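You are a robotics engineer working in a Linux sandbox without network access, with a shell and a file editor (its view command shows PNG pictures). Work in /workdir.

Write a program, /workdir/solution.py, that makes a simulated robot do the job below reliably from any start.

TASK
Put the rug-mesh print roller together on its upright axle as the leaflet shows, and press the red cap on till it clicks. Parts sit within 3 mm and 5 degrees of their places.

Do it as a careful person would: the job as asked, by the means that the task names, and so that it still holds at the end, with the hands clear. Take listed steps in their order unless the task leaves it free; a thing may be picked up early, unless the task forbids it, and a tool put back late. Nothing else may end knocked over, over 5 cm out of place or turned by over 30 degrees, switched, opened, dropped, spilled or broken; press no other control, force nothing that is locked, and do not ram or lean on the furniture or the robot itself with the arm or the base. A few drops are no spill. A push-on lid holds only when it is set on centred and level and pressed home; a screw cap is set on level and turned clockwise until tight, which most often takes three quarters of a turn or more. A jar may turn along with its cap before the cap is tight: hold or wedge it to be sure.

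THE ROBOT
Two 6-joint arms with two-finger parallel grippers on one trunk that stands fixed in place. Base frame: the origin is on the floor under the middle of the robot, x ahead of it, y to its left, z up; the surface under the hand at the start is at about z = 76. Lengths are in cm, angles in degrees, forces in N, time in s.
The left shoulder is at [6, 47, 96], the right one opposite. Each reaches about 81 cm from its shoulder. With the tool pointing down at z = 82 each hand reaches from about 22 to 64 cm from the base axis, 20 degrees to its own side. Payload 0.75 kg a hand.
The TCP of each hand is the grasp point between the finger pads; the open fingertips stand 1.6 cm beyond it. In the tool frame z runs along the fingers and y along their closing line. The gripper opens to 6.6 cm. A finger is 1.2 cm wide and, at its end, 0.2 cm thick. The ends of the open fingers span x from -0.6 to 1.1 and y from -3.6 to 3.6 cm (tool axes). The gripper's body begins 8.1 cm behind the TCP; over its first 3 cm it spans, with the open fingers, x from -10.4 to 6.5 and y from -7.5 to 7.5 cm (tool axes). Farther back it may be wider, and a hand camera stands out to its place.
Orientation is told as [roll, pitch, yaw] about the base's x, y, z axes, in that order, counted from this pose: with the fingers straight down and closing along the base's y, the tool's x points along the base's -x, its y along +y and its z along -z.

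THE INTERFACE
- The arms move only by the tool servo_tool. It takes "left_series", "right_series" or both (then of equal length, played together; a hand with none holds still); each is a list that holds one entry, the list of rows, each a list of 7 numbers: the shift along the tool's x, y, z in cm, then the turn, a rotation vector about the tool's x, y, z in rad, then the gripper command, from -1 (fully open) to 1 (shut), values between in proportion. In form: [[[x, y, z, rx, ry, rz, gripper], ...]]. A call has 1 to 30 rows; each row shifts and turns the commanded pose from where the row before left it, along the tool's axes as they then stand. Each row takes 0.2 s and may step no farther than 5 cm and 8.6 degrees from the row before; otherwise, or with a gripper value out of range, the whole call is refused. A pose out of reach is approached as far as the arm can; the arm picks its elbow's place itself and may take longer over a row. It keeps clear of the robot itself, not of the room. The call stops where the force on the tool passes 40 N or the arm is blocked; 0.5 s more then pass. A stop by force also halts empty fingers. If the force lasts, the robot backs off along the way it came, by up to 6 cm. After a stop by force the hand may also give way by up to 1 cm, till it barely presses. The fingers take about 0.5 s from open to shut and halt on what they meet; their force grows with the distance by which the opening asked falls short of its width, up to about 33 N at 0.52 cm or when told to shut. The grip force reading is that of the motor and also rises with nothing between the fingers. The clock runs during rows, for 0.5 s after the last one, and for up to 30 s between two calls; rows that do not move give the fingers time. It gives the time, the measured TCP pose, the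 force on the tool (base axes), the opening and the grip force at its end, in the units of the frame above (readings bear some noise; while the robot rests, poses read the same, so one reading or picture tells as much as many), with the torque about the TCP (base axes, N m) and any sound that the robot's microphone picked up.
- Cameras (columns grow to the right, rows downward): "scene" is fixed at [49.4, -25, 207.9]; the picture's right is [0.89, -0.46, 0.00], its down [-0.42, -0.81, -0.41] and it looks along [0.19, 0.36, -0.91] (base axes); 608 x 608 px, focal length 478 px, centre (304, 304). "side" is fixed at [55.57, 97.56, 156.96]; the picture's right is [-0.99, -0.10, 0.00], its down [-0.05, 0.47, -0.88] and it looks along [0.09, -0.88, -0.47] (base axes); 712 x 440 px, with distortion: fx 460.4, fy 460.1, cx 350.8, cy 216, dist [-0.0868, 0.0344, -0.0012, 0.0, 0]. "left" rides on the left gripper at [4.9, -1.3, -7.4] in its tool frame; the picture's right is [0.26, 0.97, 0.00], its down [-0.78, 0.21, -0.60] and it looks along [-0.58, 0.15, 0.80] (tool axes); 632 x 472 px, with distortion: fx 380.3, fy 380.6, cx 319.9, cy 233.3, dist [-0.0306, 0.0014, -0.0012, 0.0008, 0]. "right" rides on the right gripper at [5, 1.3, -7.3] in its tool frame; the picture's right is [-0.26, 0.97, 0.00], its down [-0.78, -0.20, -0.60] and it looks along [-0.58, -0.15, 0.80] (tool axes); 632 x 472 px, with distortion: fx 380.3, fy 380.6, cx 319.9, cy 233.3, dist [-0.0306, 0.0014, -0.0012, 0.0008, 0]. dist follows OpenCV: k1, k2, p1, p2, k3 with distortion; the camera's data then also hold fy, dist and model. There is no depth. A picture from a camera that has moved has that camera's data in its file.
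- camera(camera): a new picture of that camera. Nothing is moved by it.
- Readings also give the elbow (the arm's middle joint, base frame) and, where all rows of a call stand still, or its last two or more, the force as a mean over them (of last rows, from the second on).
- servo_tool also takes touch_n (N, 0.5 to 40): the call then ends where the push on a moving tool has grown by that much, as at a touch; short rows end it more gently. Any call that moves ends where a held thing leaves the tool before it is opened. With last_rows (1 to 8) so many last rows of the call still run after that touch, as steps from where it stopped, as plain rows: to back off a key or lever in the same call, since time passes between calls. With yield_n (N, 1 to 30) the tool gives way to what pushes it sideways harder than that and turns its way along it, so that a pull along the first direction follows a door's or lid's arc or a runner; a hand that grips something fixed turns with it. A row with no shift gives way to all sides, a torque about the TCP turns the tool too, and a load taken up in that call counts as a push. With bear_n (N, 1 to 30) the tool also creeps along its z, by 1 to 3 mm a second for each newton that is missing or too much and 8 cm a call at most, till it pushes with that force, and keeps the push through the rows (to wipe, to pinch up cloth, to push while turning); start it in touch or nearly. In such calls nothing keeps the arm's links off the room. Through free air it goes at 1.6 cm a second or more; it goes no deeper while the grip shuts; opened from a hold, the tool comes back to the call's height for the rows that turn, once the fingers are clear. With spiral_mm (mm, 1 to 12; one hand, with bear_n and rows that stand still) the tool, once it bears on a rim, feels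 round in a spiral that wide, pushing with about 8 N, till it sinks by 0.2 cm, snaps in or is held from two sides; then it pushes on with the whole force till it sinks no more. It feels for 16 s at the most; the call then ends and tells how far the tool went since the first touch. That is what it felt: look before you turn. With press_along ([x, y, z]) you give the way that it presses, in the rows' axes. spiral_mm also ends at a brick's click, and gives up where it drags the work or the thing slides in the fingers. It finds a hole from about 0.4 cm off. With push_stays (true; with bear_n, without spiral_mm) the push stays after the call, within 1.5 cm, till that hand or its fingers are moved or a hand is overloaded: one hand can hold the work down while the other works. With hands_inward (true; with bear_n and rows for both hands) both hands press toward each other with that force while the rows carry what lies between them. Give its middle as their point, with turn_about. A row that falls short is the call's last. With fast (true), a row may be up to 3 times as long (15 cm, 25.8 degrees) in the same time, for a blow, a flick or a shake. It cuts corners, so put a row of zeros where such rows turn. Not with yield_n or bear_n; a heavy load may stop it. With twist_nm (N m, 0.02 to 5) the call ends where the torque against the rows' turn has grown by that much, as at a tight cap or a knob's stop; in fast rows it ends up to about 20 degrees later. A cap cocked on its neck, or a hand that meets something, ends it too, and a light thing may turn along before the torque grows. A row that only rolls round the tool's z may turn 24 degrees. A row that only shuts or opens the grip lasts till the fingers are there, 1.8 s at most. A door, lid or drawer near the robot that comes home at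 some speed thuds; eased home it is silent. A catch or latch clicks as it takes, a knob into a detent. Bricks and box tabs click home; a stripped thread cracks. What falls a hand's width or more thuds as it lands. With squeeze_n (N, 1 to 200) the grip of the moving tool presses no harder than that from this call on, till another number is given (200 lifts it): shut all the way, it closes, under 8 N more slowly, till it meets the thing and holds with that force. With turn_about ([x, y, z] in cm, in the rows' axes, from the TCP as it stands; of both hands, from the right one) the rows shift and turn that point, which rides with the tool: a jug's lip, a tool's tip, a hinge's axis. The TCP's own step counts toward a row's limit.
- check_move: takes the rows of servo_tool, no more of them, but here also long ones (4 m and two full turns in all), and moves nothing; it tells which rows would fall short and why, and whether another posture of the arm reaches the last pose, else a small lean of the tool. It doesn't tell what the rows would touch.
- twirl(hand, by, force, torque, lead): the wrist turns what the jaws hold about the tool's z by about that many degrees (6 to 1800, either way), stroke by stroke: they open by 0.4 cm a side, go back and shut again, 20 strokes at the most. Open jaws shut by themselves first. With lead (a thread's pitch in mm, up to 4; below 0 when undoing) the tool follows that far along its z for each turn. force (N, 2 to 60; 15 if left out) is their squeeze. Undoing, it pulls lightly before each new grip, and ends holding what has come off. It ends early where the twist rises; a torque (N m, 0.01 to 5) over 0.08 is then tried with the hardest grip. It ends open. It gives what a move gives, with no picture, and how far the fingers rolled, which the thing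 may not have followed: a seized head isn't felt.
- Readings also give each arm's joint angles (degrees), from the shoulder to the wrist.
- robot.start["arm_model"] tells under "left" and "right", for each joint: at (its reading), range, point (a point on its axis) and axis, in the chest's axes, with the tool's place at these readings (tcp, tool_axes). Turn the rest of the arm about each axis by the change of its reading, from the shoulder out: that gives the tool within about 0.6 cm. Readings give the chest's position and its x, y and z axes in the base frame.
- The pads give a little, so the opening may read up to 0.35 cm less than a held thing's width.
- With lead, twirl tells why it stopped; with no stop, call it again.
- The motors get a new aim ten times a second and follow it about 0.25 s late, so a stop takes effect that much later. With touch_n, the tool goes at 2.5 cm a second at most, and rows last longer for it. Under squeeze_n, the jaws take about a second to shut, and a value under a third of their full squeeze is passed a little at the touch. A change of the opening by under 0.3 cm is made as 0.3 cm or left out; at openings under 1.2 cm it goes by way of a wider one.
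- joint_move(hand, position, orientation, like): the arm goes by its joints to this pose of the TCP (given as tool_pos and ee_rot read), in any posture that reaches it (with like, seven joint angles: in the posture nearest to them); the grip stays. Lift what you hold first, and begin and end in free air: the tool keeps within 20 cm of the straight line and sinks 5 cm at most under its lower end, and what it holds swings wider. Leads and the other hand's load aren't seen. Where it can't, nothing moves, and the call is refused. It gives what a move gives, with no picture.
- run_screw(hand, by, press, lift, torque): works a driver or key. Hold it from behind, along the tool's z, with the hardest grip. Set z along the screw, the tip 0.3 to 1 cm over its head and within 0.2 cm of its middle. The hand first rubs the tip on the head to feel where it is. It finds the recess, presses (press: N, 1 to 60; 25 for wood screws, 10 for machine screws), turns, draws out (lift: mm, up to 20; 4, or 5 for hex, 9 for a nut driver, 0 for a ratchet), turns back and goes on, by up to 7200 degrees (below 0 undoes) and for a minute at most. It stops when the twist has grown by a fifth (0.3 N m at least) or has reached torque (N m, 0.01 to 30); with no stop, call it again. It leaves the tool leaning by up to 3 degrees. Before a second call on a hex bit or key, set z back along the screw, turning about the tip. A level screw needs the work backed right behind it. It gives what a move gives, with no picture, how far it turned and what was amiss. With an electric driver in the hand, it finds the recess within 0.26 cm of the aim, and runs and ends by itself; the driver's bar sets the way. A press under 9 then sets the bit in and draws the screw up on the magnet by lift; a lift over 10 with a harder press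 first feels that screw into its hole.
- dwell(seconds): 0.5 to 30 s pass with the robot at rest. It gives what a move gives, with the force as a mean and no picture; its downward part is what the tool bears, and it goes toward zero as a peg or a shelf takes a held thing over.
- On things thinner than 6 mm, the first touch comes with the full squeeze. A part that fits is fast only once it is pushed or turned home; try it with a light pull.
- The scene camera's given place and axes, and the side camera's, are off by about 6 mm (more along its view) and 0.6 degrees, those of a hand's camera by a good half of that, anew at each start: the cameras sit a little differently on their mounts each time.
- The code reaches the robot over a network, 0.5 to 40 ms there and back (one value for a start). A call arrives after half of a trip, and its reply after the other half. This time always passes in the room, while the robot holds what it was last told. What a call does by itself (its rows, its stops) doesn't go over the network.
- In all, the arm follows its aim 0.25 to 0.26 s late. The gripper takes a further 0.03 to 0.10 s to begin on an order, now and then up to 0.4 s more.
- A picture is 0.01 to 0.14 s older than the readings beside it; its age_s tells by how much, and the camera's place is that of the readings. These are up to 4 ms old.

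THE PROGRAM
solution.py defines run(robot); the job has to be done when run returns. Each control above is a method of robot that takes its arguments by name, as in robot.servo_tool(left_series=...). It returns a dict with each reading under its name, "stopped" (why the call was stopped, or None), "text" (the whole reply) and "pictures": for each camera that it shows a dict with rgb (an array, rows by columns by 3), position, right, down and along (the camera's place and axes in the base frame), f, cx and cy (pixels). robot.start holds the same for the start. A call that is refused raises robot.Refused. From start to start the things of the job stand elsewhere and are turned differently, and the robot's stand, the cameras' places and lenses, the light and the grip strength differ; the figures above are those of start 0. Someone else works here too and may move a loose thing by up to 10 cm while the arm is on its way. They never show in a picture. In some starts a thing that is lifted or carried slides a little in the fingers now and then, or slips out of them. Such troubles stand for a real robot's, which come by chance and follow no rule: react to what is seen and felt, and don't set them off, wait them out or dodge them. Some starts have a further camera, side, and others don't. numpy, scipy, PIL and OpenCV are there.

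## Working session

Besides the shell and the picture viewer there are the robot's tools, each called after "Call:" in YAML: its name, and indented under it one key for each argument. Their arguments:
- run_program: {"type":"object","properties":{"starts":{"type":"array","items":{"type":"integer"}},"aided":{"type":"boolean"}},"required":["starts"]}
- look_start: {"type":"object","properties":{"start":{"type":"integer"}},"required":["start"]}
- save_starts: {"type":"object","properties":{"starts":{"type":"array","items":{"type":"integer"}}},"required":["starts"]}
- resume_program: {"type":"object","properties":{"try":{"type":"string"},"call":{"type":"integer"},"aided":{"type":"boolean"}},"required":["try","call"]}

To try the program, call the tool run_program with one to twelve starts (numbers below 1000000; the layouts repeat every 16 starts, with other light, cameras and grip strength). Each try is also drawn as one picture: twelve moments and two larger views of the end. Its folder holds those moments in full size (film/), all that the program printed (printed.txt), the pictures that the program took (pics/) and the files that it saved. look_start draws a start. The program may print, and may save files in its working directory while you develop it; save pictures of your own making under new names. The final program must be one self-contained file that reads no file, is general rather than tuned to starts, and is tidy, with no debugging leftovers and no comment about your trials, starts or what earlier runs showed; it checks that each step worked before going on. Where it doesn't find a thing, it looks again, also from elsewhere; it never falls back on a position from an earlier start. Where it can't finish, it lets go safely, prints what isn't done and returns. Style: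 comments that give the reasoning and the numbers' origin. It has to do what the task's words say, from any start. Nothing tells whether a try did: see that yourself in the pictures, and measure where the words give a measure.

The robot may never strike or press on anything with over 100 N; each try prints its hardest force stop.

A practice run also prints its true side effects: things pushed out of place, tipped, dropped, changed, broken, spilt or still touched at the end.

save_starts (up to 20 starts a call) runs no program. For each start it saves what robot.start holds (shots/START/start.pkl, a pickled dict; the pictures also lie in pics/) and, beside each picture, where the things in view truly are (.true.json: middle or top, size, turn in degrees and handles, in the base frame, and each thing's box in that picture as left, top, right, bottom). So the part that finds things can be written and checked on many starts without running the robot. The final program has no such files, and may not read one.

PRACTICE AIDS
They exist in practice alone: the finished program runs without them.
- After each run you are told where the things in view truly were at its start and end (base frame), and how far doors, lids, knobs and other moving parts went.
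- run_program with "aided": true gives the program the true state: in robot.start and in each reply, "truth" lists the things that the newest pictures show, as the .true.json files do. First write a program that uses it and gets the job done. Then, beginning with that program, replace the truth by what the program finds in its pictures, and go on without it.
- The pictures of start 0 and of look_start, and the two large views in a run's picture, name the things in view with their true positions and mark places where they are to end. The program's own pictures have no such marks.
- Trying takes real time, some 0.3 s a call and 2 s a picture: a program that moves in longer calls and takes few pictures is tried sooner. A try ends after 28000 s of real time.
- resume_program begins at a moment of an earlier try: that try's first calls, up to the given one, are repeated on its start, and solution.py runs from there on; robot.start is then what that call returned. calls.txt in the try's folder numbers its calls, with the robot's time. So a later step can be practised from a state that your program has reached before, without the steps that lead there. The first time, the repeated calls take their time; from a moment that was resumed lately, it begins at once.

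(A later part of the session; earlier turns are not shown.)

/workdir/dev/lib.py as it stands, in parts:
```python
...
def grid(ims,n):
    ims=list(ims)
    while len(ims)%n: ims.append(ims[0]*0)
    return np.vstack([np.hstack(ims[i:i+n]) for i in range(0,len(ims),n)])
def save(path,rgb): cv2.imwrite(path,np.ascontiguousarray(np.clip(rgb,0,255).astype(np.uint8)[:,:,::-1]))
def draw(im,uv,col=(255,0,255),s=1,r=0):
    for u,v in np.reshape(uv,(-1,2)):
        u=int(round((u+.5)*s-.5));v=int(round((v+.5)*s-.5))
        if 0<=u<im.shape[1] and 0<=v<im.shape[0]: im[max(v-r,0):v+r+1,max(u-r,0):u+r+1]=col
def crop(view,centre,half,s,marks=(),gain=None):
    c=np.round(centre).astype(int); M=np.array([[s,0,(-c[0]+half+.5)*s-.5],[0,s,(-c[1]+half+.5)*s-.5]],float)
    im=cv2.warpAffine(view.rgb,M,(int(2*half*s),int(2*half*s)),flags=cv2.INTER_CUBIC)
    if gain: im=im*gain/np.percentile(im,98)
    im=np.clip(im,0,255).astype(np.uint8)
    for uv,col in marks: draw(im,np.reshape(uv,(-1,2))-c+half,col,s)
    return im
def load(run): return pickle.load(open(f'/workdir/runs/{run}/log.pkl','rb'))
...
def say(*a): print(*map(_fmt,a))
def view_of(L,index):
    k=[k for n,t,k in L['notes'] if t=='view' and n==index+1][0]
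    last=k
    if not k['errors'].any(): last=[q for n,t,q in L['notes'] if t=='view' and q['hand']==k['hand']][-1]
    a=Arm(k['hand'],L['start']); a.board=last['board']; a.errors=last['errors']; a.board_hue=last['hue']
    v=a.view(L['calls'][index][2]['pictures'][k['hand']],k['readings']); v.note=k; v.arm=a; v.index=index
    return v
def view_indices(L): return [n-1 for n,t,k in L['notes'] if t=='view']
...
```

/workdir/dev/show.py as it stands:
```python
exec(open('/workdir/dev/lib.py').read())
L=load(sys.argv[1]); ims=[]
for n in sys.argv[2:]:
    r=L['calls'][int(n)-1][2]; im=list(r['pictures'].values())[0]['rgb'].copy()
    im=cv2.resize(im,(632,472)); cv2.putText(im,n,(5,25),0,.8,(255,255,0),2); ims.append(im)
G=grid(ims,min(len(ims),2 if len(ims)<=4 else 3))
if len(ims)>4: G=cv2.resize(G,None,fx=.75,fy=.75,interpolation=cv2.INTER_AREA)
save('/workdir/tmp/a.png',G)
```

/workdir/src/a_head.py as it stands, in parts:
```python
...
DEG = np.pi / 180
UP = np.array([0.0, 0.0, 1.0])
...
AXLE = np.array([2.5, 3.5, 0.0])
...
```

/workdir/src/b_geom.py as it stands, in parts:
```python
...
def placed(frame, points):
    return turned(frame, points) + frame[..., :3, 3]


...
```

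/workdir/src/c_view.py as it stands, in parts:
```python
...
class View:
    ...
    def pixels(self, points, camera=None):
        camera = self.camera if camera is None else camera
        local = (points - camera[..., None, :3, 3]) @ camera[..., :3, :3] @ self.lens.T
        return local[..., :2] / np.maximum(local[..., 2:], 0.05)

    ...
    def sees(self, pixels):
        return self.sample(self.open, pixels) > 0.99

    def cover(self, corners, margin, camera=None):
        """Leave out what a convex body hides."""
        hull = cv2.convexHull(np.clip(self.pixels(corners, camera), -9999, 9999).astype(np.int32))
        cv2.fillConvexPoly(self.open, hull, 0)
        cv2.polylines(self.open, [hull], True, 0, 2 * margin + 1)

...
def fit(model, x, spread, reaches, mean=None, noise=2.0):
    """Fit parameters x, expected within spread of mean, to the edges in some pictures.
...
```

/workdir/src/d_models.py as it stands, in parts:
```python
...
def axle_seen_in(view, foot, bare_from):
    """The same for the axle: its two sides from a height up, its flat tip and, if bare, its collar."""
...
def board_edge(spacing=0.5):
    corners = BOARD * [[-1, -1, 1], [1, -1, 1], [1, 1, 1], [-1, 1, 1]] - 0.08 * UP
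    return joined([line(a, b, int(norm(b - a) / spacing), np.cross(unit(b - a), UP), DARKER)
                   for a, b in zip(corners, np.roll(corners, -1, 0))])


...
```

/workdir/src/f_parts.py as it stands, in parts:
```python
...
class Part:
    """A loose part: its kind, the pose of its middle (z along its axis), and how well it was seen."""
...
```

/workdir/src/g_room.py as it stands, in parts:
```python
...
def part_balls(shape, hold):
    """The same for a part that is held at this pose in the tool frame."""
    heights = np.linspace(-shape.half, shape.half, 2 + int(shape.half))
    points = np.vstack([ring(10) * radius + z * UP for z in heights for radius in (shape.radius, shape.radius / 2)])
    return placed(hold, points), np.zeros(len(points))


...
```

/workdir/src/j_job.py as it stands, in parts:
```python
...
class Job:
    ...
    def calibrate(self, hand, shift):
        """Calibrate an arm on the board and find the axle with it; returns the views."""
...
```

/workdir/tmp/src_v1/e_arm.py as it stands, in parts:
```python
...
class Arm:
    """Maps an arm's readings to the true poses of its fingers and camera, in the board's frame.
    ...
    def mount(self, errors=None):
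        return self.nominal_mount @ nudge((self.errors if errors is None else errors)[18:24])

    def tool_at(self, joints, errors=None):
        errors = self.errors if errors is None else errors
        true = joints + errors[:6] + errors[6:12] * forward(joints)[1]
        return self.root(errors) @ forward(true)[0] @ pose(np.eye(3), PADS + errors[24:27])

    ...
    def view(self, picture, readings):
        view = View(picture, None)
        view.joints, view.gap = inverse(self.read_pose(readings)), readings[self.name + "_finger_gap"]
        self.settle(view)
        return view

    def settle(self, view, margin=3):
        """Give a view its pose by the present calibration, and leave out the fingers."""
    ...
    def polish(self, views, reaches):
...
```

```bash
cd /workdir && cut -c1-330 runs/011_start14/notes.txt
```

```text
  2 0 0 (32 -15 70) (-24 0 0) right hand would fall short: row 3 (row 3: the arm would meet the robot's body; short by 16.3 cm and 0.0 degrees; no clear posture reaches the last pose from here)
  3 0 0 (32 -15 76) (-24 0 0) right hand would fall short: row 3 (row 3: the arm would meet the robot's body; short by 15.8 cm and 0.0 degrees; no clear posture reaches the last pose from here)
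  4 0 0 (32 -15 80) (-24 0 0) right hand would fall short: row 3 (row 3: the arm would meet the robot's body; short by 11.9 cm and 0.0 degrees; no clear posture reaches the last pose from here)
  5 0 0 (32 -15 85) (-24 0 0) right hand would fall short: row 3 (row 3: the arm would meet the robot's body; short by 10.8 cm and 0.0 degrees; no clear posture reaches the last pose from here)
  6 0 0 (32 -15 88) (-24 0 0) every row is in reach
  7 0 0 (32 -15 92) (-24 0 0) every row is in reach
  8 0 0 (32 -30 80) (-24 0 0) right hand would fall short: row 3 (row 3: the arm would meet the robot's body; short by 11.7 cm and 0.0 degrees; no clear posture reaches the last pose from here)
  9 0 0 (32 0 80) (-24 0 0) right hand would fall short: row 1, 3 (row 1: the arm is stretched; short by 2.2 cm and 0.0 degrees; no clear posture reaches the last pose from here)
 10 0 0 (10 -15 108) (0 0 -25) right hand would fall short: row 3 (row 3: the arm would meet the robot's body; short by 2.4 cm and 0.0 degrees; no clear posture reaches the last pose from here)
 11 0 0 (14 -15 108) (0 0 -25) right hand would fall short: row 3 (row 3: the arm would meet the robot's body; short by 2.4 cm and 0.0 degrees; no clear posture reaches the last pose from here)
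 12 0 0 (17 -15 108) (0 0 -25) right hand would fall short: row 3 (row 3: the arm would meet the robot's body; short by 2.4 cm and 0.0 degrees; no clear posture reaches the last pose from here)
 13 170 0 (36 -15 78) (-24 0 0) right hand would fall short: row 3 (row 3: the arm would meet the robot's body; short by 9.6 cm and 0.0 degrees; no clear posture reaches the last pose from here)
 14 176 -42 (38 -9 78) (-20 0 0) right hand would fall short: row 3 (row 3: the arm would meet the robot's body; short by 16.1 cm and 0.0 degrees; no clear posture reaches the last pose from here)
 15 0 30 (38 -9 78) (-20 0 0) right hand would fall short: row 3 (row 3: the arm would meet the robot's body; short by 9.7 cm and 0.0 degrees; no clear posture reaches the last pose from here)
 16 0 50 (42 -9 78) (-24 0 0) right hand would fall short: row 3 (row 3: the arm would meet the robot's body; short by 10.3 cm and 0.0 degrees; no clear posture reaches the last pose from here)
 17 90 30 (38 -9 78) (-24 0 0) right hand would fall short: row 3 (row 3: the arm would meet the robot's body; short by 11.0 cm and 0.0 degrees; no clear posture reaches the last pose from here)
 18 170 0 (36 -15 81) (-24 0 0) right hand would fall short: row 3 (row 3: the arm would meet the robot's body; short by 8.3 cm and 0.0 degrees; no clear posture reaches the last pose from here)
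 19 176 -42 (38 -9 81) (-20 0 0) right hand would fall short: row 3 (row 3: the arm would meet the robot's body; short by 16.1 cm and 0.0 degrees; no clear posture reaches the last pose from here)
 20 0 30 (38 -9 81) (-20 0 0) right hand would fall short: row 3 (row 3: the arm would meet the robot's body; short by 4.3 cm and 0.0 degrees; no clear posture reaches the last pose from here)
 21 0 50 (42 -9 81) (-24 0 0) right hand would fall short: row 3 (row 3: the arm would meet the robot's body; short by 10.3 cm and 0.0 degrees; no clear posture reaches the last pose from here)
 22 90 30 (38 -9 81) (-24 0 0) right hand would fall short: row 3 (row 3: the arm would meet the robot's body; short by 9.7 cm and 0.0 degrees; no clear posture reaches the last pose from here)
 23 170 0 (36 -15 84) (-24 0 0) right hand would fall short: row 3 (row 3: the arm would meet the robot's body; short by 7.0 cm and 0.0 degrees; no clear posture reaches the last pose from here)
 24 176 -42 (38 -9 84) (-20 0 0) right hand would fall short: row 3 (row 3: the arm would meet the robot's body; short by 0.5 cm and 0.0 degrees; no clear posture reaches the last pose from here)
 25 0 30 (38 -9 84) (-20 0 0) right hand would fall short: row 3 (row 3: the arm would meet the robot's body; short by 0.9 cm and 0.0 degrees; no clear posture reaches the last pose from here)
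 26 0 50 (42 -9 84) (-24 0 0) right hand would fall short: row 3 (row 3: the arm would meet the robot's body; short by 0.9 cm and 0.0 degrees; no clear posture reaches the last pose from here)
 27 90 30 (38 -9 84) (-24 0 0) right hand would fall short: row 3 (row 3: the arm would meet the robot's body; short by 7.9 cm and 0.0 degrees; no clear posture reaches the last pose from here)
 28 170 0 (36 -15 88) (-24 0 0) every row is in reach
 29 176 -42 (38 -9 88) (-20 0 0) every row is in reach
 30 0 30 (38 -9 88) (-20 0 0) every row is in reach
 31 0 50 (42 -9 88) (-24 0 0) every row is in reach
 32 90 30 (38 -9 88) (-24 0 0) every row is in reach
 32 calls 32 pics 0 real 8.78 cpu 0.07
```

View /workdir/runs/010_start5/film.png

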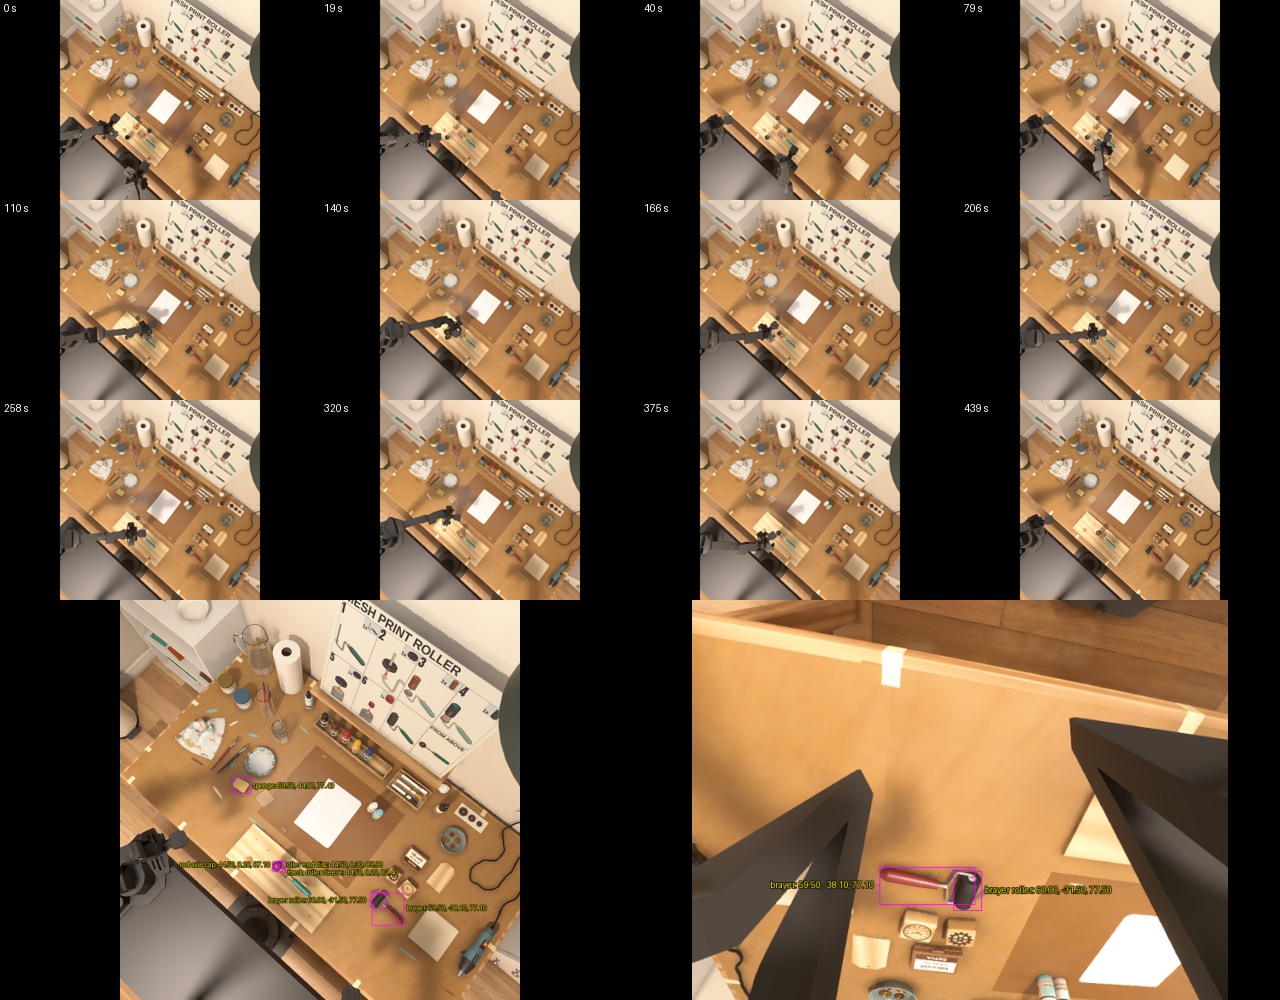

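```bash
cd /workdir && cat > dev/axle.py <<'E'
exec(open('/workdir/dev/lib.py').read())
# draws the axle model at the estimate before and after a view: RUN:call:bare_from
ims=[]
for a in sys.argv[1:]:
    run,n,bare=a.split(':'); L=load(run); v=view_of(L,int(n)-1); k=v.note
    if k['held']:
        p=Part(*k['held']); v.cover(part_balls(p.shape,p.frame)[0],8,v.arm.mount())
    f=fit(lambda x:[axle_seen_in(v,x,float(bare))],k['axle'],[.15,.15,.05],[9,6,4,3,2])
    marks=[]
    for x,col in ((k['axle'],(0,255,0)),(f.x,(255,0,255))):
        _,e,cam,_=axle_seen_in(v,x,float(bare)); uv=v.pixels(e.points[e.weight>0],cam); marks.append((uv[v.sees(uv)],col))
    say(a,k['axle'],f.x,f.support,f.seen,np.sqrt(np.diag(f.covariance)))
    c=v.pixels((AXLE+9*UP)[None])[0]
    im=crop(v,c,70,3.3)
    for uv,col in marks: draw(im,uv-np.round(c)+70,col,3.3,1)
    ims.append(im)
save('/workdir/tmp/a.png',grid(ims,3))
E
python dev/axle.py 010_start7:77:2.65 010_start5:84:2.65 010_start3:77:2.65 010_start14:118:2.65 010_start5:154:3.45 010_start3:148:3.45
```

```text
010_start7:77:2.65 [2.49 3.48 -0.00] [2.80 3.62 0.02] [0.55] [37.00] [0.04 0.06 0.05]
010_start5:84:2.65 [2.53 3.47 0.00] [2.50 3.29 0.02] [0.57] [30.00] [0.02 0.06 0.05]
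010_start3:77:2.65 [2.49 3.48 0.03] [2.48 3.48 0.03] [0.54] [47.00] [0.06 0.06 0.05]
010_start14:118:2.65 [2.48 3.48 0.00] [2.46 3.50 0.00] [0.80] [41.00] [0.04 0.04 0.05]
010_start5:154:3.45 [2.55 3.33 0.01] [2.61 3.41 0.01] [0.98] [21.00] [0.12 0.08 0.05]
010_start3:148:3.45 [2.52 3.50 -0.00] [2.37 3.69 -0.00] [0.97] [9.00] [0.11 0.10 0.05]
```

View /workdir/tmp/a.png

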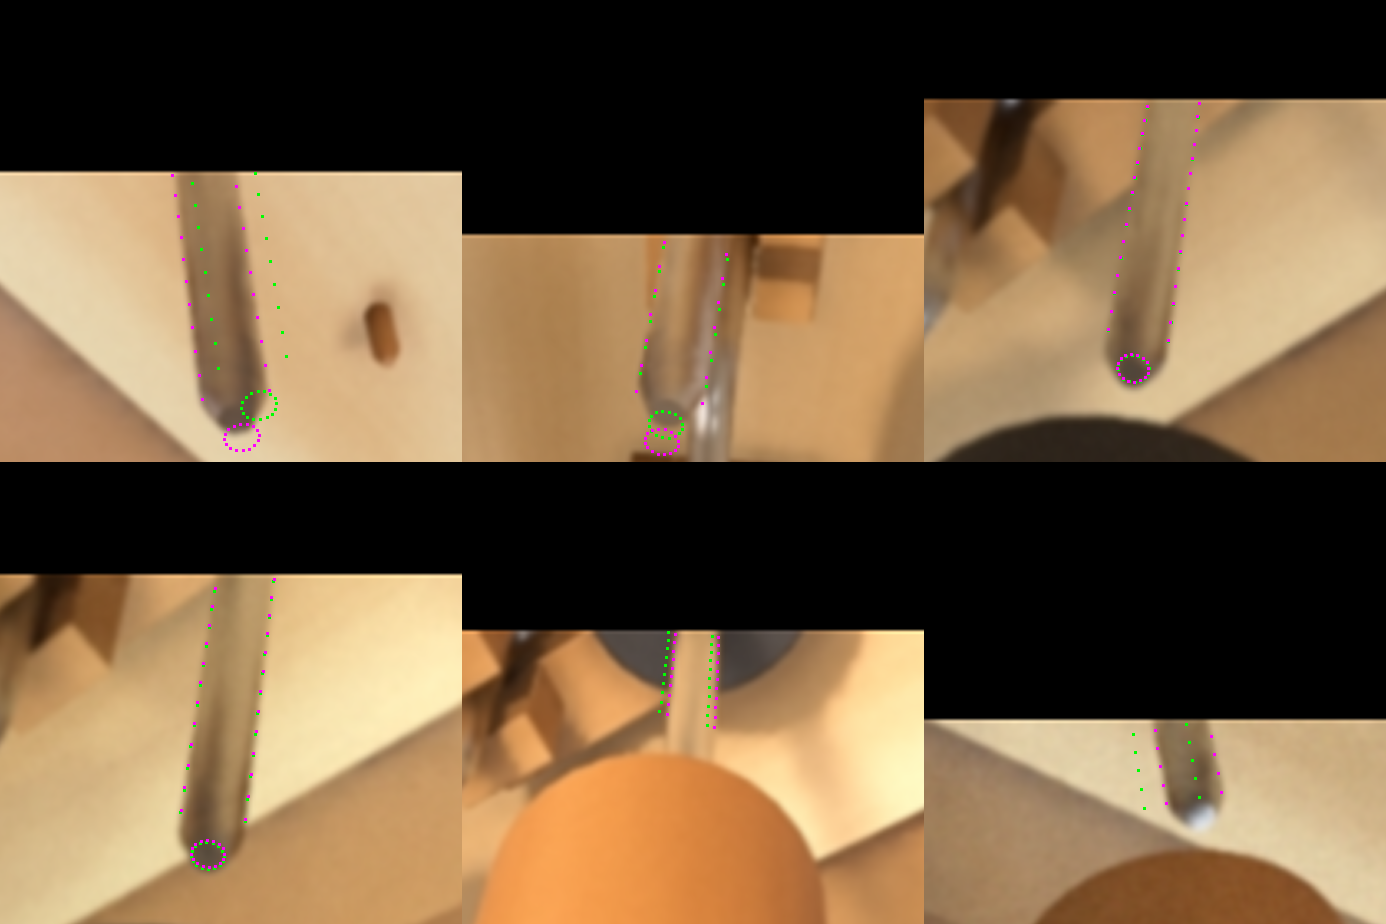

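```bash
cd /workdir && cat > dev/tip.py <<'E'
exec(open('/workdir/dev/lib.py').read())
ims=[]
for run in ('010_start0','010_start3','010_start5','010_start7','010_start14'):
    L=load(run); I=view_indices(L)
    for i in [28,53]:
        v=view_of(L,i); c=v.pixels((v.note['axle']+11.1*UP)[None])[0]
        ims.append(crop(v,c,17,8,gain=250))
    v=view_of(L,[i for i in I if [k for n,t,k in L['notes'] if t=='view' and n==i+1][0]['held']][1]); c=v.pixels((v.note['axle']+11.1*UP)[None])[0]
    ims.append(crop(v,c,17,8,gain=250))
save('/workdir/tmp/a.png',grid(ims,5))
E
python dev/tip.py
```

```text
(no output)
```

View /workdir/tmp/a.png

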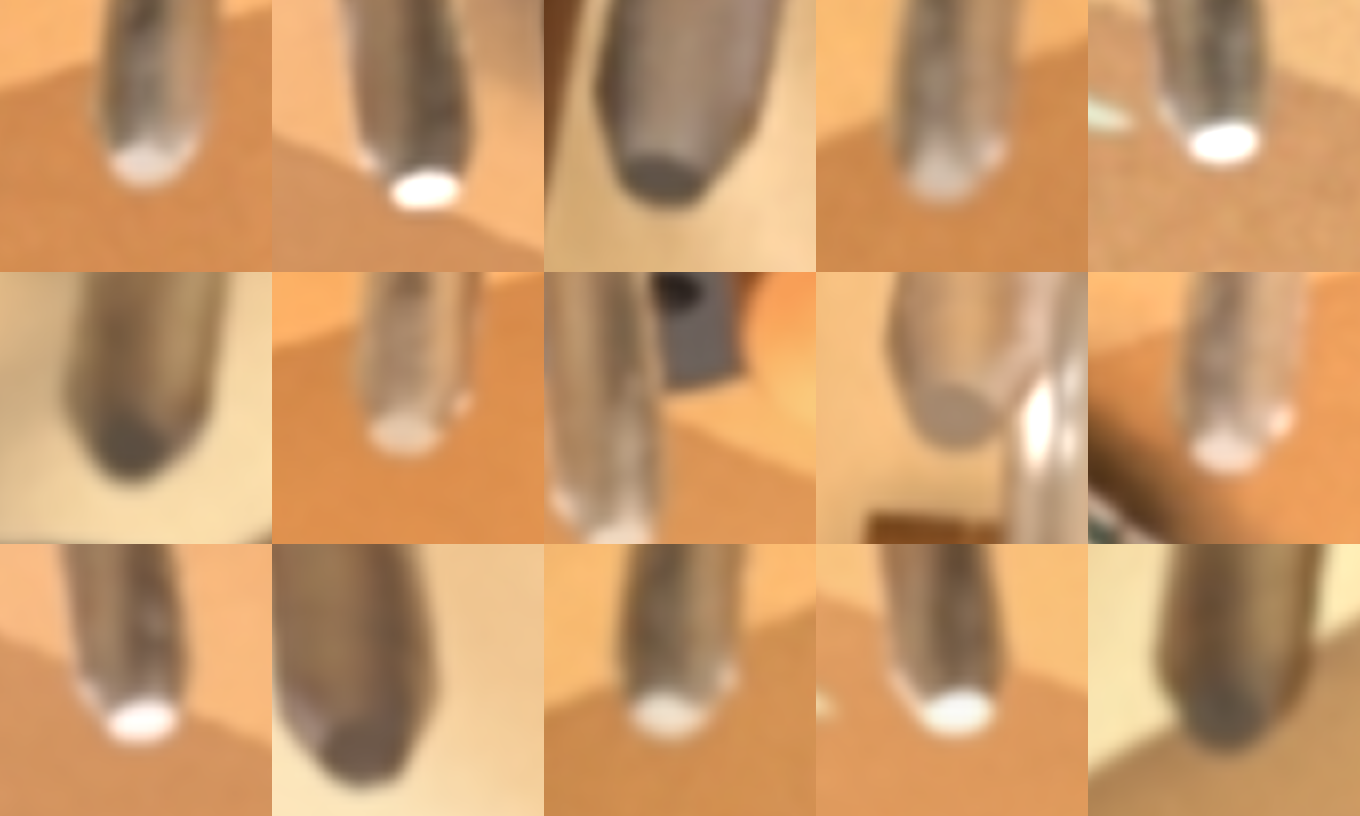

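```bash
cd /workdir && ls dev; cat dev/track.py | head -30; python dev/show.py 010_start5 33 36 39 42 45 48 51 54
```

```text
axle.py
base0.py
build.py
cal.py
det.py
exp1.py
exp2.py
exp3.py
exp4.py
exp5.py
exp6.py
gt.py
hold.py
kfit.py
kin0.py
lib.py
plan.py
rand.py
show.py
steps.py
tip.py
tools.py
track.py
wrap.py
x_body.py
exec(open('/workdir/dev/lib.py').read())
def track(L):
    A={h:Arm(h,L['start']) for h in('left','right')}; aim={h:A[h].read_pose(L['start']) for h in A}; out=[]
    last={h:L['start'] for h in A}
    for n,(name,kw,r) in enumerate(L['calls']):
        if name!='servo_tool': continue
        for h in A:
            if h+'_series' in kw:
                a0=aim[h]; path=[]
                for row in kw[h+'_series'][0]:
                    aim[h]=aim[h]@nudge(np.r_[row[3:6],row[:3]]); path.append(inverse(aim[h]))
                out.append(dict(n=n+1,h=h,a0=inverse(a0),a=inverse(aim[h]),path=np.array(path),q0=inverse(A[h].read_pose(last[h])),q=inverse(A[h].read_pose(r)),r=r,kw=kw,aim=aim[h],read=A[h].read_pose(r)))
                last[h]=r
    return out
if __name__=='__main__' and len(sys.argv)>3:
    L=load(sys.argv[1]); a,b=int(sys.argv[2]),int(sys.argv[3])
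    for e in track(L):
        if a<=e['n']<=b: print(e['n'],len(e['path']),'daim',_fmt((e['a']-e['a0'])/DEG),'went',_fmt((e['q']-e['q0'])/DEG),'lag',_fmt((e['a']-e['q'])/DEG),'dpos',_fmt((e['aim']-e['read'])[:3,3]))
```

```bash
cd /workdir && cat > dev/resid.py <<'E'
exec(open('/workdir/dev/lib.py').read())
run=sys.argv[1]; hand=sys.argv[2]; L=load(run); I=view_indices(L)
N={n-1:k for n,t,k in L['notes'] if t=='view'}
I=[i for i in I if N[i]['hand']==hand]
last=N[I[8]] if len(I)>8 else None
a=Arm(hand,L['start']); a.board=N[I[0]]['board']
V=[a.view(L['calls'][i][2]['pictures'][hand],N[i]['readings']) for i in I[:8]]
f=a.calibrate(V[:5]); say(f.support); f=a.polish(V,[8,5,3,2]); say(f.support); say(a.errors/a.SPREAD)
ims=[]; rim=board_edge()
for v in V:
    uv=v.pixels(rim.points); im=v.rgb.clip(0,255).astype(np.uint8); draw(im,uv[v.sees(uv)],(0,0,255),1,1)
    _,e,cam,_=axle_seen_in(v,AXLE,2.65); draw(im,v.pixels(e.points,cam),(255,0,255))
    ims.append(cv2.resize(im,None,fx=.75,fy=.75,interpolation=cv2.INTER_AREA)); say(v.joints/DEG)
save('/workdir/tmp/a.png',grid(ims,3))
E
python dev/resid.py 010_start5 right
```

```text
[0.97 0.96 0.90 0.90 0.89 0.83]
[0.97 0.93 0.90 0.89 0.87 0.74 0.46 0.84 0.48]
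[0.19 -1.07 0.08 -0.57 0.45 -0.47 0.00 0.32 0.54 -0.70 -0.54 0.00 -0.13 0.95 0.29 0.95 0.21 0.28 1.37 0.27 0.17 -0.34 -0.87 -0.06 -0.16 0.38 0.53]
[50.67 26.72 63.95 3.63 93.06 46.54]
[49.90 31.26 63.34 0.04 90.70 2.59]
[38.51 20.75 74.83 4.31 82.04 -59.90]
[53.13 15.06 76.29 0.52 83.57 -4.71]
[77.62 36.14 59.82 -19.06 77.88 72.98]
[64.14 37.44 61.76 -13.87 58.36 42.18]
[48.81 34.70 66.97 17.00 55.88 -34.58]
[56.30 42.57 57.46 2.45 56.67 2.97]
```

View /workdir/tmp/a.png

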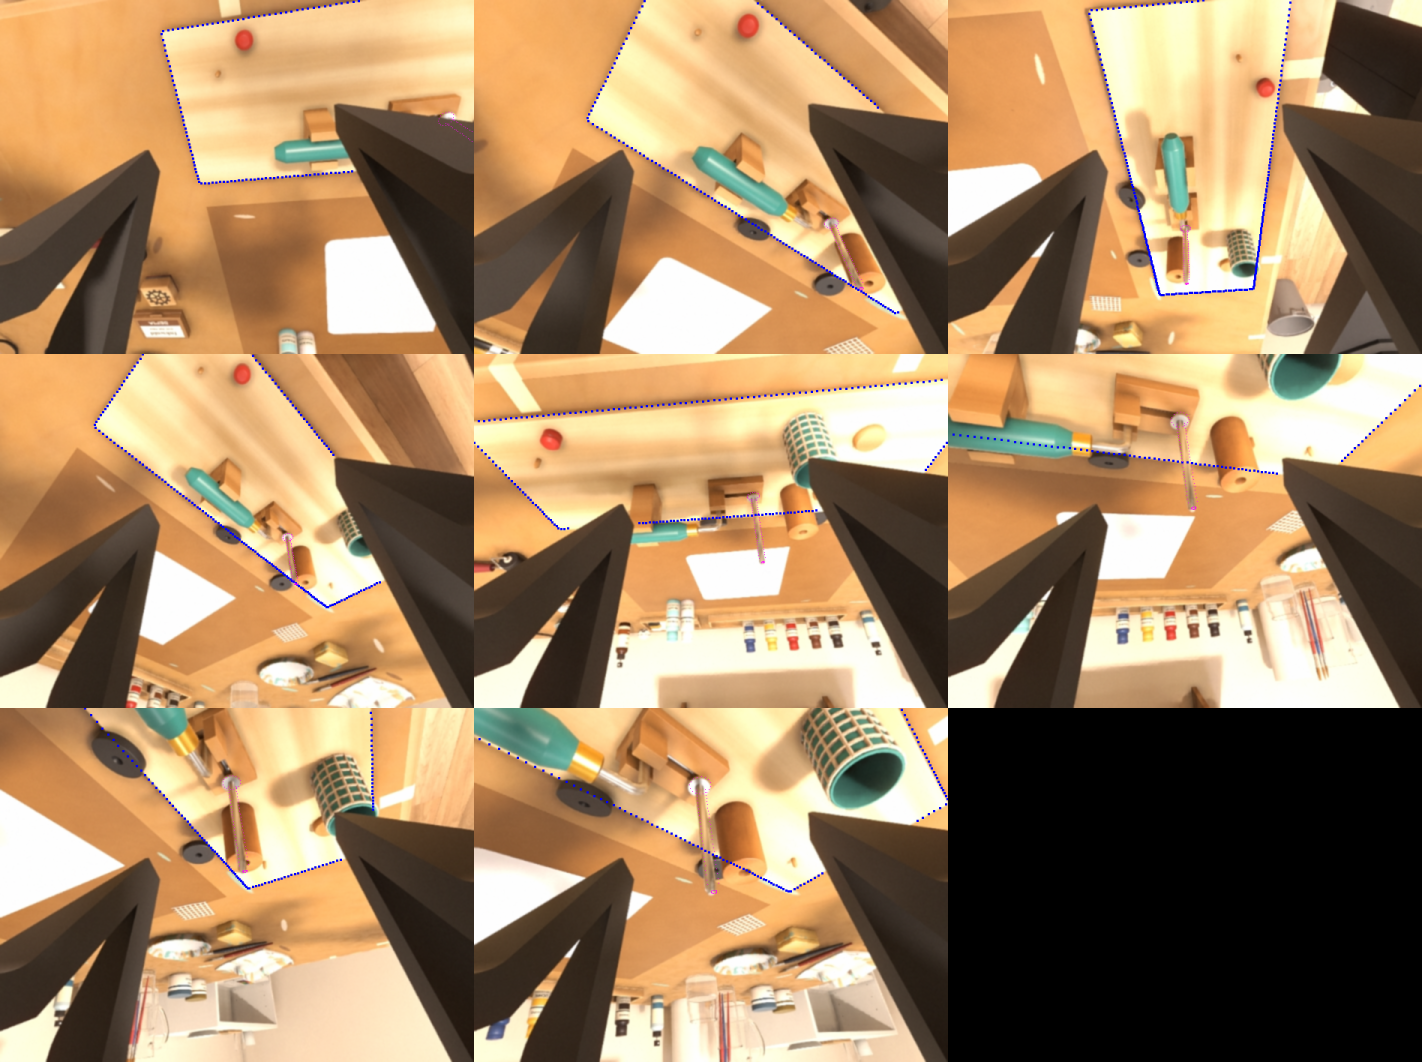

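```bash
cd /workdir && cat > dev/bundle.py <<'E'
exec(open('/workdir/dev/lib.py').read())
def gather(run,hand,limit=999):
    L=load(run); N={n-1:k for n,t,k in L['notes'] if t=='view'}
    I=[i for i in N if N[i]['hand']==hand][:limit]
    a=Arm(hand,L['start']); a.board=N[I[0]]['board']
    V=[a.view(L['calls'][i][2]['pictures'][hand],N[i]['readings']) for i in I]
    A=[(n,k) for n,t,k in L['notes'] if t=='aim' and k['hand']==hand]
    for v,i in zip(V,I):
        v.index=i; v.note=N[i]; del v.hues
        k=[k for n,k in A if n<=i][-1]; v.lead=k['aim']-k['joints']
    f=a.calibrate(V[:5]) if 0 else None
    return L,a,V
if __name__=='__main__':
    L,a,V=gather(sys.argv[1],sys.argv[2],int(sys.argv[3]))
    import builtins
    board_hues=lambda v:np.zeros((1,2))
    a.calibrate(V[:5]); a.polish(V[:8],[8,5,3,2]); e8=a.errors.copy()
    for v in V:
        a.settle(v)
    f=a.polish(V,[8,5,3,2,2]); say(a.errors/a.SPREAD); say(e8/a.SPREAD)
    rim=board_edge(); S=np.full(6,.3*DEG)
    for v,s,n in zip(V,f.support[1:],f.seen[1:]):
        if v.note['held']: p=Part(*v.note['held']); v.cover(part_balls(p.shape,p.frame)[0],8,a.mount())
        g=fit(lambda x:[(v,rim,a.tool_at(v.joints+x)@a.mount(),True)],np.zeros(6),S,[4,3,2],noise=1.0)
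        pt=AXLE+11*UP; loc=placed(inv(v.tool),pt)
        d=placed(a.tool_at(v.joints+g.x),loc)-pt; d8=placed(a.tool_at(v.joints,e8)@a.mount(e8)@inv(a.mount()),loc)-pt
        say(v.index+1,int(n),s,g.support[0],'dq',g.x/DEG,'lead',v.lead/DEG,'d',d,'d8',d8)
E
python dev/bundle.py 010_start3 right 44
```

```text
[0.03 0.55 0.24 -0.11 0.17 0.50 0.00 -0.07 -0.30 0.01 0.59 0.00 -0.57 -0.86 0.04 -0.97 -0.26 0.24 -0.01 -0.78 0.56 -0.63 -0.23 -2.05 0.53 0.43 -0.08]
[0.04 0.36 0.21 -0.10 0.12 0.50 0.00 0.01 -0.05 -0.10 0.28 0.00 -0.58 -0.84 0.05 -0.97 -0.28 0.30 0.16 -0.87 0.53 -0.62 -0.21 -2.04 -0.09 0.29 -0.07]
33 116 0.97 0.99 dq [-0.03 0.08 0.04 -0.03 -0.06 -0.08] lead [0.23 -0.24 -0.77 0.07 -0.13 0.30] d [0.01 -0.02 -0.10] d8 [0.01 -0.04 0.03]
36 155 0.92 0.93 dq [-0.03 -0.03 -0.02 0.05 0.02 -0.03] lead [-0.23 -0.40 -0.95 0.07 0.20 -0.31] d [0.00 0.01 0.05] d8 [0.01 0.00 0.01]
39 239 0.96 0.98 dq [0.10 -0.05 0.01 -0.04 -0.02 0.14] lead [-0.16 -1.57 0.27 0.14 -0.49 -0.17] d [0.00 0.03 0.03] d8 [-0.00 0.03 0.02]
42 184 0.91 0.93 dq [-0.07 -0.00 0.03 0.01 -0.06 -0.13] lead [0.21 -1.01 -0.17 0.11 0.01 0.29] d [0.02 0.00 -0.00] d8 [0.01 0.01 0.02]
45 168 0.88 0.92 dq [-0.03 0.03 0.02 0.02 -0.03 -0.05] lead [0.52 -0.37 -1.24 -0.27 0.42 0.38] d [0.01 -0.01 -0.05] d8 [-0.00 -0.04 -0.02]
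48 81 0.87 0.88 dq [-0.02 0.00 0.00 0.03 0.01 0.03] lead [-0.07 -0.75 -0.64 0.09 -0.34 -0.13] d [0.00 -0.01 -0.01] d8 [0.01 -0.01 -0.01]
51 106 0.98 0.99 dq [-0.01 -0.04 0.03 0.01 0.04 0.03] lead [-0.12 -2.06 -0.06 0.04 -0.09 -0.06] d [-0.02 -0.02 0.02] d8 [-0.01 0.02 -0.00]
54 83 0.95 0.97 dq [-0.01 -0.04 0.05 0.01 -0.01 0.04] lead [0.24 -0.45 -0.19 -0.37 -0.13 0.73] d [-0.00 -0.02 0.01] d8 [-0.00 -0.01 0.00]
124 87 0.88 0.92 dq [0.01 -0.04 0.09 0.02 -0.08 0.16] lead [0.17 -0.21 -1.87 -0.09 0.64 0.46] d [-0.03 -0.02 -0.02] d8 [0.02 -0.01 -0.03]
127 88 0.97 0.98 dq [0.01 0.00 0.02 -0.02 -0.02 0.04] lead [-0.26 -2.10 -0.28 0.19 -0.14 -0.36] d [-0.00 -0.00 -0.01] d8 [-0.01 0.03 -0.01]
131 79 0.96 0.97 dq [0.02 0.05 -0.01 -0.02 -0.09 -0.00] lead [0.30 -0.50 0.14 -0.13 -0.73 0.20] d [0.01 0.03 -0.03] d8 [-0.01 -0.01 -0.01]
145 79 0.69 0.98 dq [0.01 0.03 0.01 -0.01 -0.05 0.00] lead [0.32 -2.53 -0.56 -0.03 -0.27 0.16] d [-0.00 0.01 -0.03] d8 [-0.01 -0.01 -0.01]
148 62 0.90 0.99 dq [-0.03 0.01 0.01 0.02 -0.03 0.06] lead [0.43 -0.66 -0.21 -0.23 -0.08 0.21] d [0.02 -0.01 -0.02] d8 [-0.01 -0.00 -0.01]
152 71 0.81 0.98 dq [-0.03 0.01 0.01 -0.00 -0.03 0.03] lead [0.37 -0.54 -0.24 -0.38 -0.26 0.45] d [0.02 -0.01 -0.02] d8 [-0.01 -0.01 -0.01]
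168 74 0.80 0.99 dq [-0.02 0.02 0.01 0.02 -0.06 0.05] lead [0.21 -0.80 -0.01 -0.24 -0.54 0.48] d [0.02 0.01 -0.01] d8 [-0.01 -0.01 -0.01]
187 70 0.59 0.60 dq [-0.05 0.01 0.00 0.06 -0.02 0.07] lead [0.25 -0.30 -1.53 -0.02 0.26 0.09] d [0.02 -0.02 -0.01] d8 [-0.00 -0.02 -0.01]
190 103 0.99 1.00 dq [-0.03 -0.05 0.05 0.00 0.04 0.06] lead [-0.10 -1.78 -0.49 0.12 0.23 -0.18] d [0.00 -0.05 0.01] d8 [-0.01 0.01 0.01]
193 126 0.62 0.72 dq [0.01 0.04 -0.00 0.03 -0.01 -0.06] lead [0.21 -1.76 -0.02 -0.13 -0.09 0.20] d [-0.02 0.02 -0.04] d8 [0.02 -0.03 0.03]
196 168 0.77 0.78 dq [-0.01 -0.04 0.05 -0.04 -0.00 0.04] lead [-0.07 -1.61 0.00 -0.23 -0.10 0.23] d [0.01 -0.04 0.00] d8 [-0.00 0.01 0.04]
229 130 0.99 0.99 dq [-0.04 0.00 0.02 0.01 -0.02 -0.05] lead [0.08 -0.74 -0.57 0.16 -0.04 0.09] d [0.01 -0.01 -0.01] d8 [0.02 -0.03 0.02]
232 158 0.94 0.95 dq [0.09 0.03 -0.07 -0.03 0.04 0.12] lead [0.29 -0.52 -0.73 0.08 -0.17 -0.15] d [-0.01 0.04 0.00] d8 [0.01 0.01 0.01]
235 215 0.96 0.99 dq [-0.10 -0.13 0.07 -0.05 0.03 -0.10] lead [-0.48 -1.40 -0.49 0.17 0.23 -0.55] d [0.01 -0.10 0.05] d8 [-0.01 0.04 0.02]
238 179 0.93 0.94 dq [-0.02 0.01 0.02 0.01 -0.02 -0.05] lead [0.31 -1.11 -0.24 -0.08 -0.06 0.35] d [-0.01 -0.00 -0.02] d8 [0.01 0.02 0.02]
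241 186 0.90 0.93 dq [0.04 -0.01 0.05 -0.10 -0.01 0.06] lead [-0.09 -0.30 -0.13 -0.05 -0.20 -0.13] d [0.00 -0.01 0.01] d8 [-0.01 -0.03 -0.01]
244 80 0.79 0.79 dq [0.00 -0.00 -0.00 0.01 -0.00 0.00] lead [-0.26 -0.20 -1.36 0.39 -0.04 -0.74] d [-0.00 0.01 0.01] d8 [0.01 -0.01 -0.01]
247 105 0.99 0.99 dq [-0.02 -0.06 0.03 0.01 0.05 0.05] lead [-0.07 -1.92 -0.24 -0.07 -0.07 -0.12] d [-0.00 -0.04 0.03] d8 [-0.01 0.02 -0.00]
250 80 0.81 0.82 dq [-0.01 0.02 0.01 0.02 -0.05 0.04] lead [0.29 -1.49 -0.11 -0.09 -0.29 0.37] d [0.01 0.00 -0.01] d8 [-0.00 -0.01 0.00]
253 126 0.71 0.73 dq [-0.02 0.04 -0.02 0.01 -0.04 -0.06] lead [0.21 -1.71 0.40 -0.37 -0.42 0.59] d [0.01 0.02 -0.01] d8 [0.01 -0.03 0.03]
256 168 0.79 0.81 dq [0.02 -0.02 -0.03 -0.06 0.08 -0.01] lead [-0.33 -1.55 0.01 -0.06 -0.27 -0.10] d [-0.02 0.00 0.01] d8 [-0.01 0.01 0.04]
289 108 0.97 1.00 dq [-0.06 -0.04 0.03 0.04 0.02 -0.01] lead [0.24 -0.20 -1.08 0.02 -0.01 0.36] d [0.01 -0.04 0.01] d8 [0.01 -0.04 0.02]
292 134 0.98 0.99 dq [-0.01 -0.04 -0.01 -0.00 0.03 -0.03] lead [-0.33 -0.54 -0.85 -0.11 0.04 -0.54] d [-0.01 -0.01 0.04] d8 [0.02 -0.00 0.01]
295 226 0.97 0.98 dq [0.07 -0.06 -0.00 -0.08 0.06 0.06] lead [-0.38 -1.48 -0.32 0.16 0.28 -0.68] d [-0.04 -0.00 0.01] d8 [0.01 0.03 0.02]
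298 172 0.92 0.93 dq [-0.12 -0.00 0.06 0.09 -0.03 -0.12] lead [0.25 -1.23 -1.38 -0.08 0.41 0.47] d [0.01 -0.04 -0.03] d8 [0.01 0.01 0.01]
301 167 0.82 0.83 dq [0.04 0.05 0.02 -0.09 -0.07 0.05] lead [0.22 -0.22 -1.33 -0.50 0.19 0.51] d [0.01 0.03 -0.02] d8 [0.00 -0.04 -0.02]
304 79 0.77 0.76 dq [0.01 -0.00 -0.00 0.02 -0.00 0.01] lead [-0.07 -0.68 -0.81 0.29 0.03 -0.52] d [-0.02 0.01 0.00] d8 [0.01 -0.01 -0.01]
307 106 0.99 1.00 dq [-0.01 -0.05 0.02 -0.02 0.05 0.03] lead [-0.19 -1.70 -0.50 0.18 0.01 -0.52] d [-0.00 -0.03 0.03] d8 [-0.01 0.02 -0.00]
310 79 0.73 0.83 dq [-0.04 -0.05 0.06 0.00 -0.04 0.06] lead [0.17 -0.64 -0.31 -0.22 0.10 0.35] d [0.03 -0.04 0.02] d8 [-0.00 -0.01 0.00]
313 126 0.74 0.75 dq [-0.01 0.03 -0.03 0.02 -0.01 0.01] lead [0.29 -1.77 -0.24 -0.22 0.33 0.29] d [0.02 0.00 -0.02] d8 [0.02 -0.03 0.03]
316 169 0.79 0.80 dq [-0.00 -0.04 -0.00 -0.04 0.06 0.03] lead [-0.33 -1.53 -0.41 0.27 0.34 -0.49] d [-0.00 -0.02 0.02] d8 [-0.01 0.01 0.04]
349 106 0.99 0.99 dq [-0.06 0.02 0.01 0.04 -0.01 -0.05] lead [0.14 -0.56 -0.47 0.21 -0.42 0.28] d [0.02 -0.01 -0.01] d8 [0.01 -0.04 0.02]
352 143 0.97 0.97 dq [0.06 -0.01 -0.05 -0.04 0.05 0.11] lead [0.04 -0.46 -0.99 -0.31 0.15 -0.29] d [-0.00 0.02 0.02] d8 [0.01 0.00 0.01]
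355 224 0.97 0.99 dq [0.06 -0.09 0.02 -0.06 0.04 0.05] lead [-0.43 -1.34 -0.08 0.44 -0.31 -0.61] d [-0.04 0.00 0.04] d8 [-0.00 0.04 0.02]
358 172 0.91 0.93 dq [-0.08 0.03 0.03 0.01 -0.06 -0.13] lead [0.25 -0.98 -0.61 -0.10 0.29 0.59] d [0.04 -0.02 -0.03] d8 [0.01 0.01 0.01]
361 181 0.91 0.92 dq [0.04 0.04 0.00 -0.07 -0.02 0.04] lead [-0.07 -0.59 -0.48 -0.33 -0.53 0.04] d [0.00 0.02 -0.01] d8 [-0.00 -0.04 -0.02]
```

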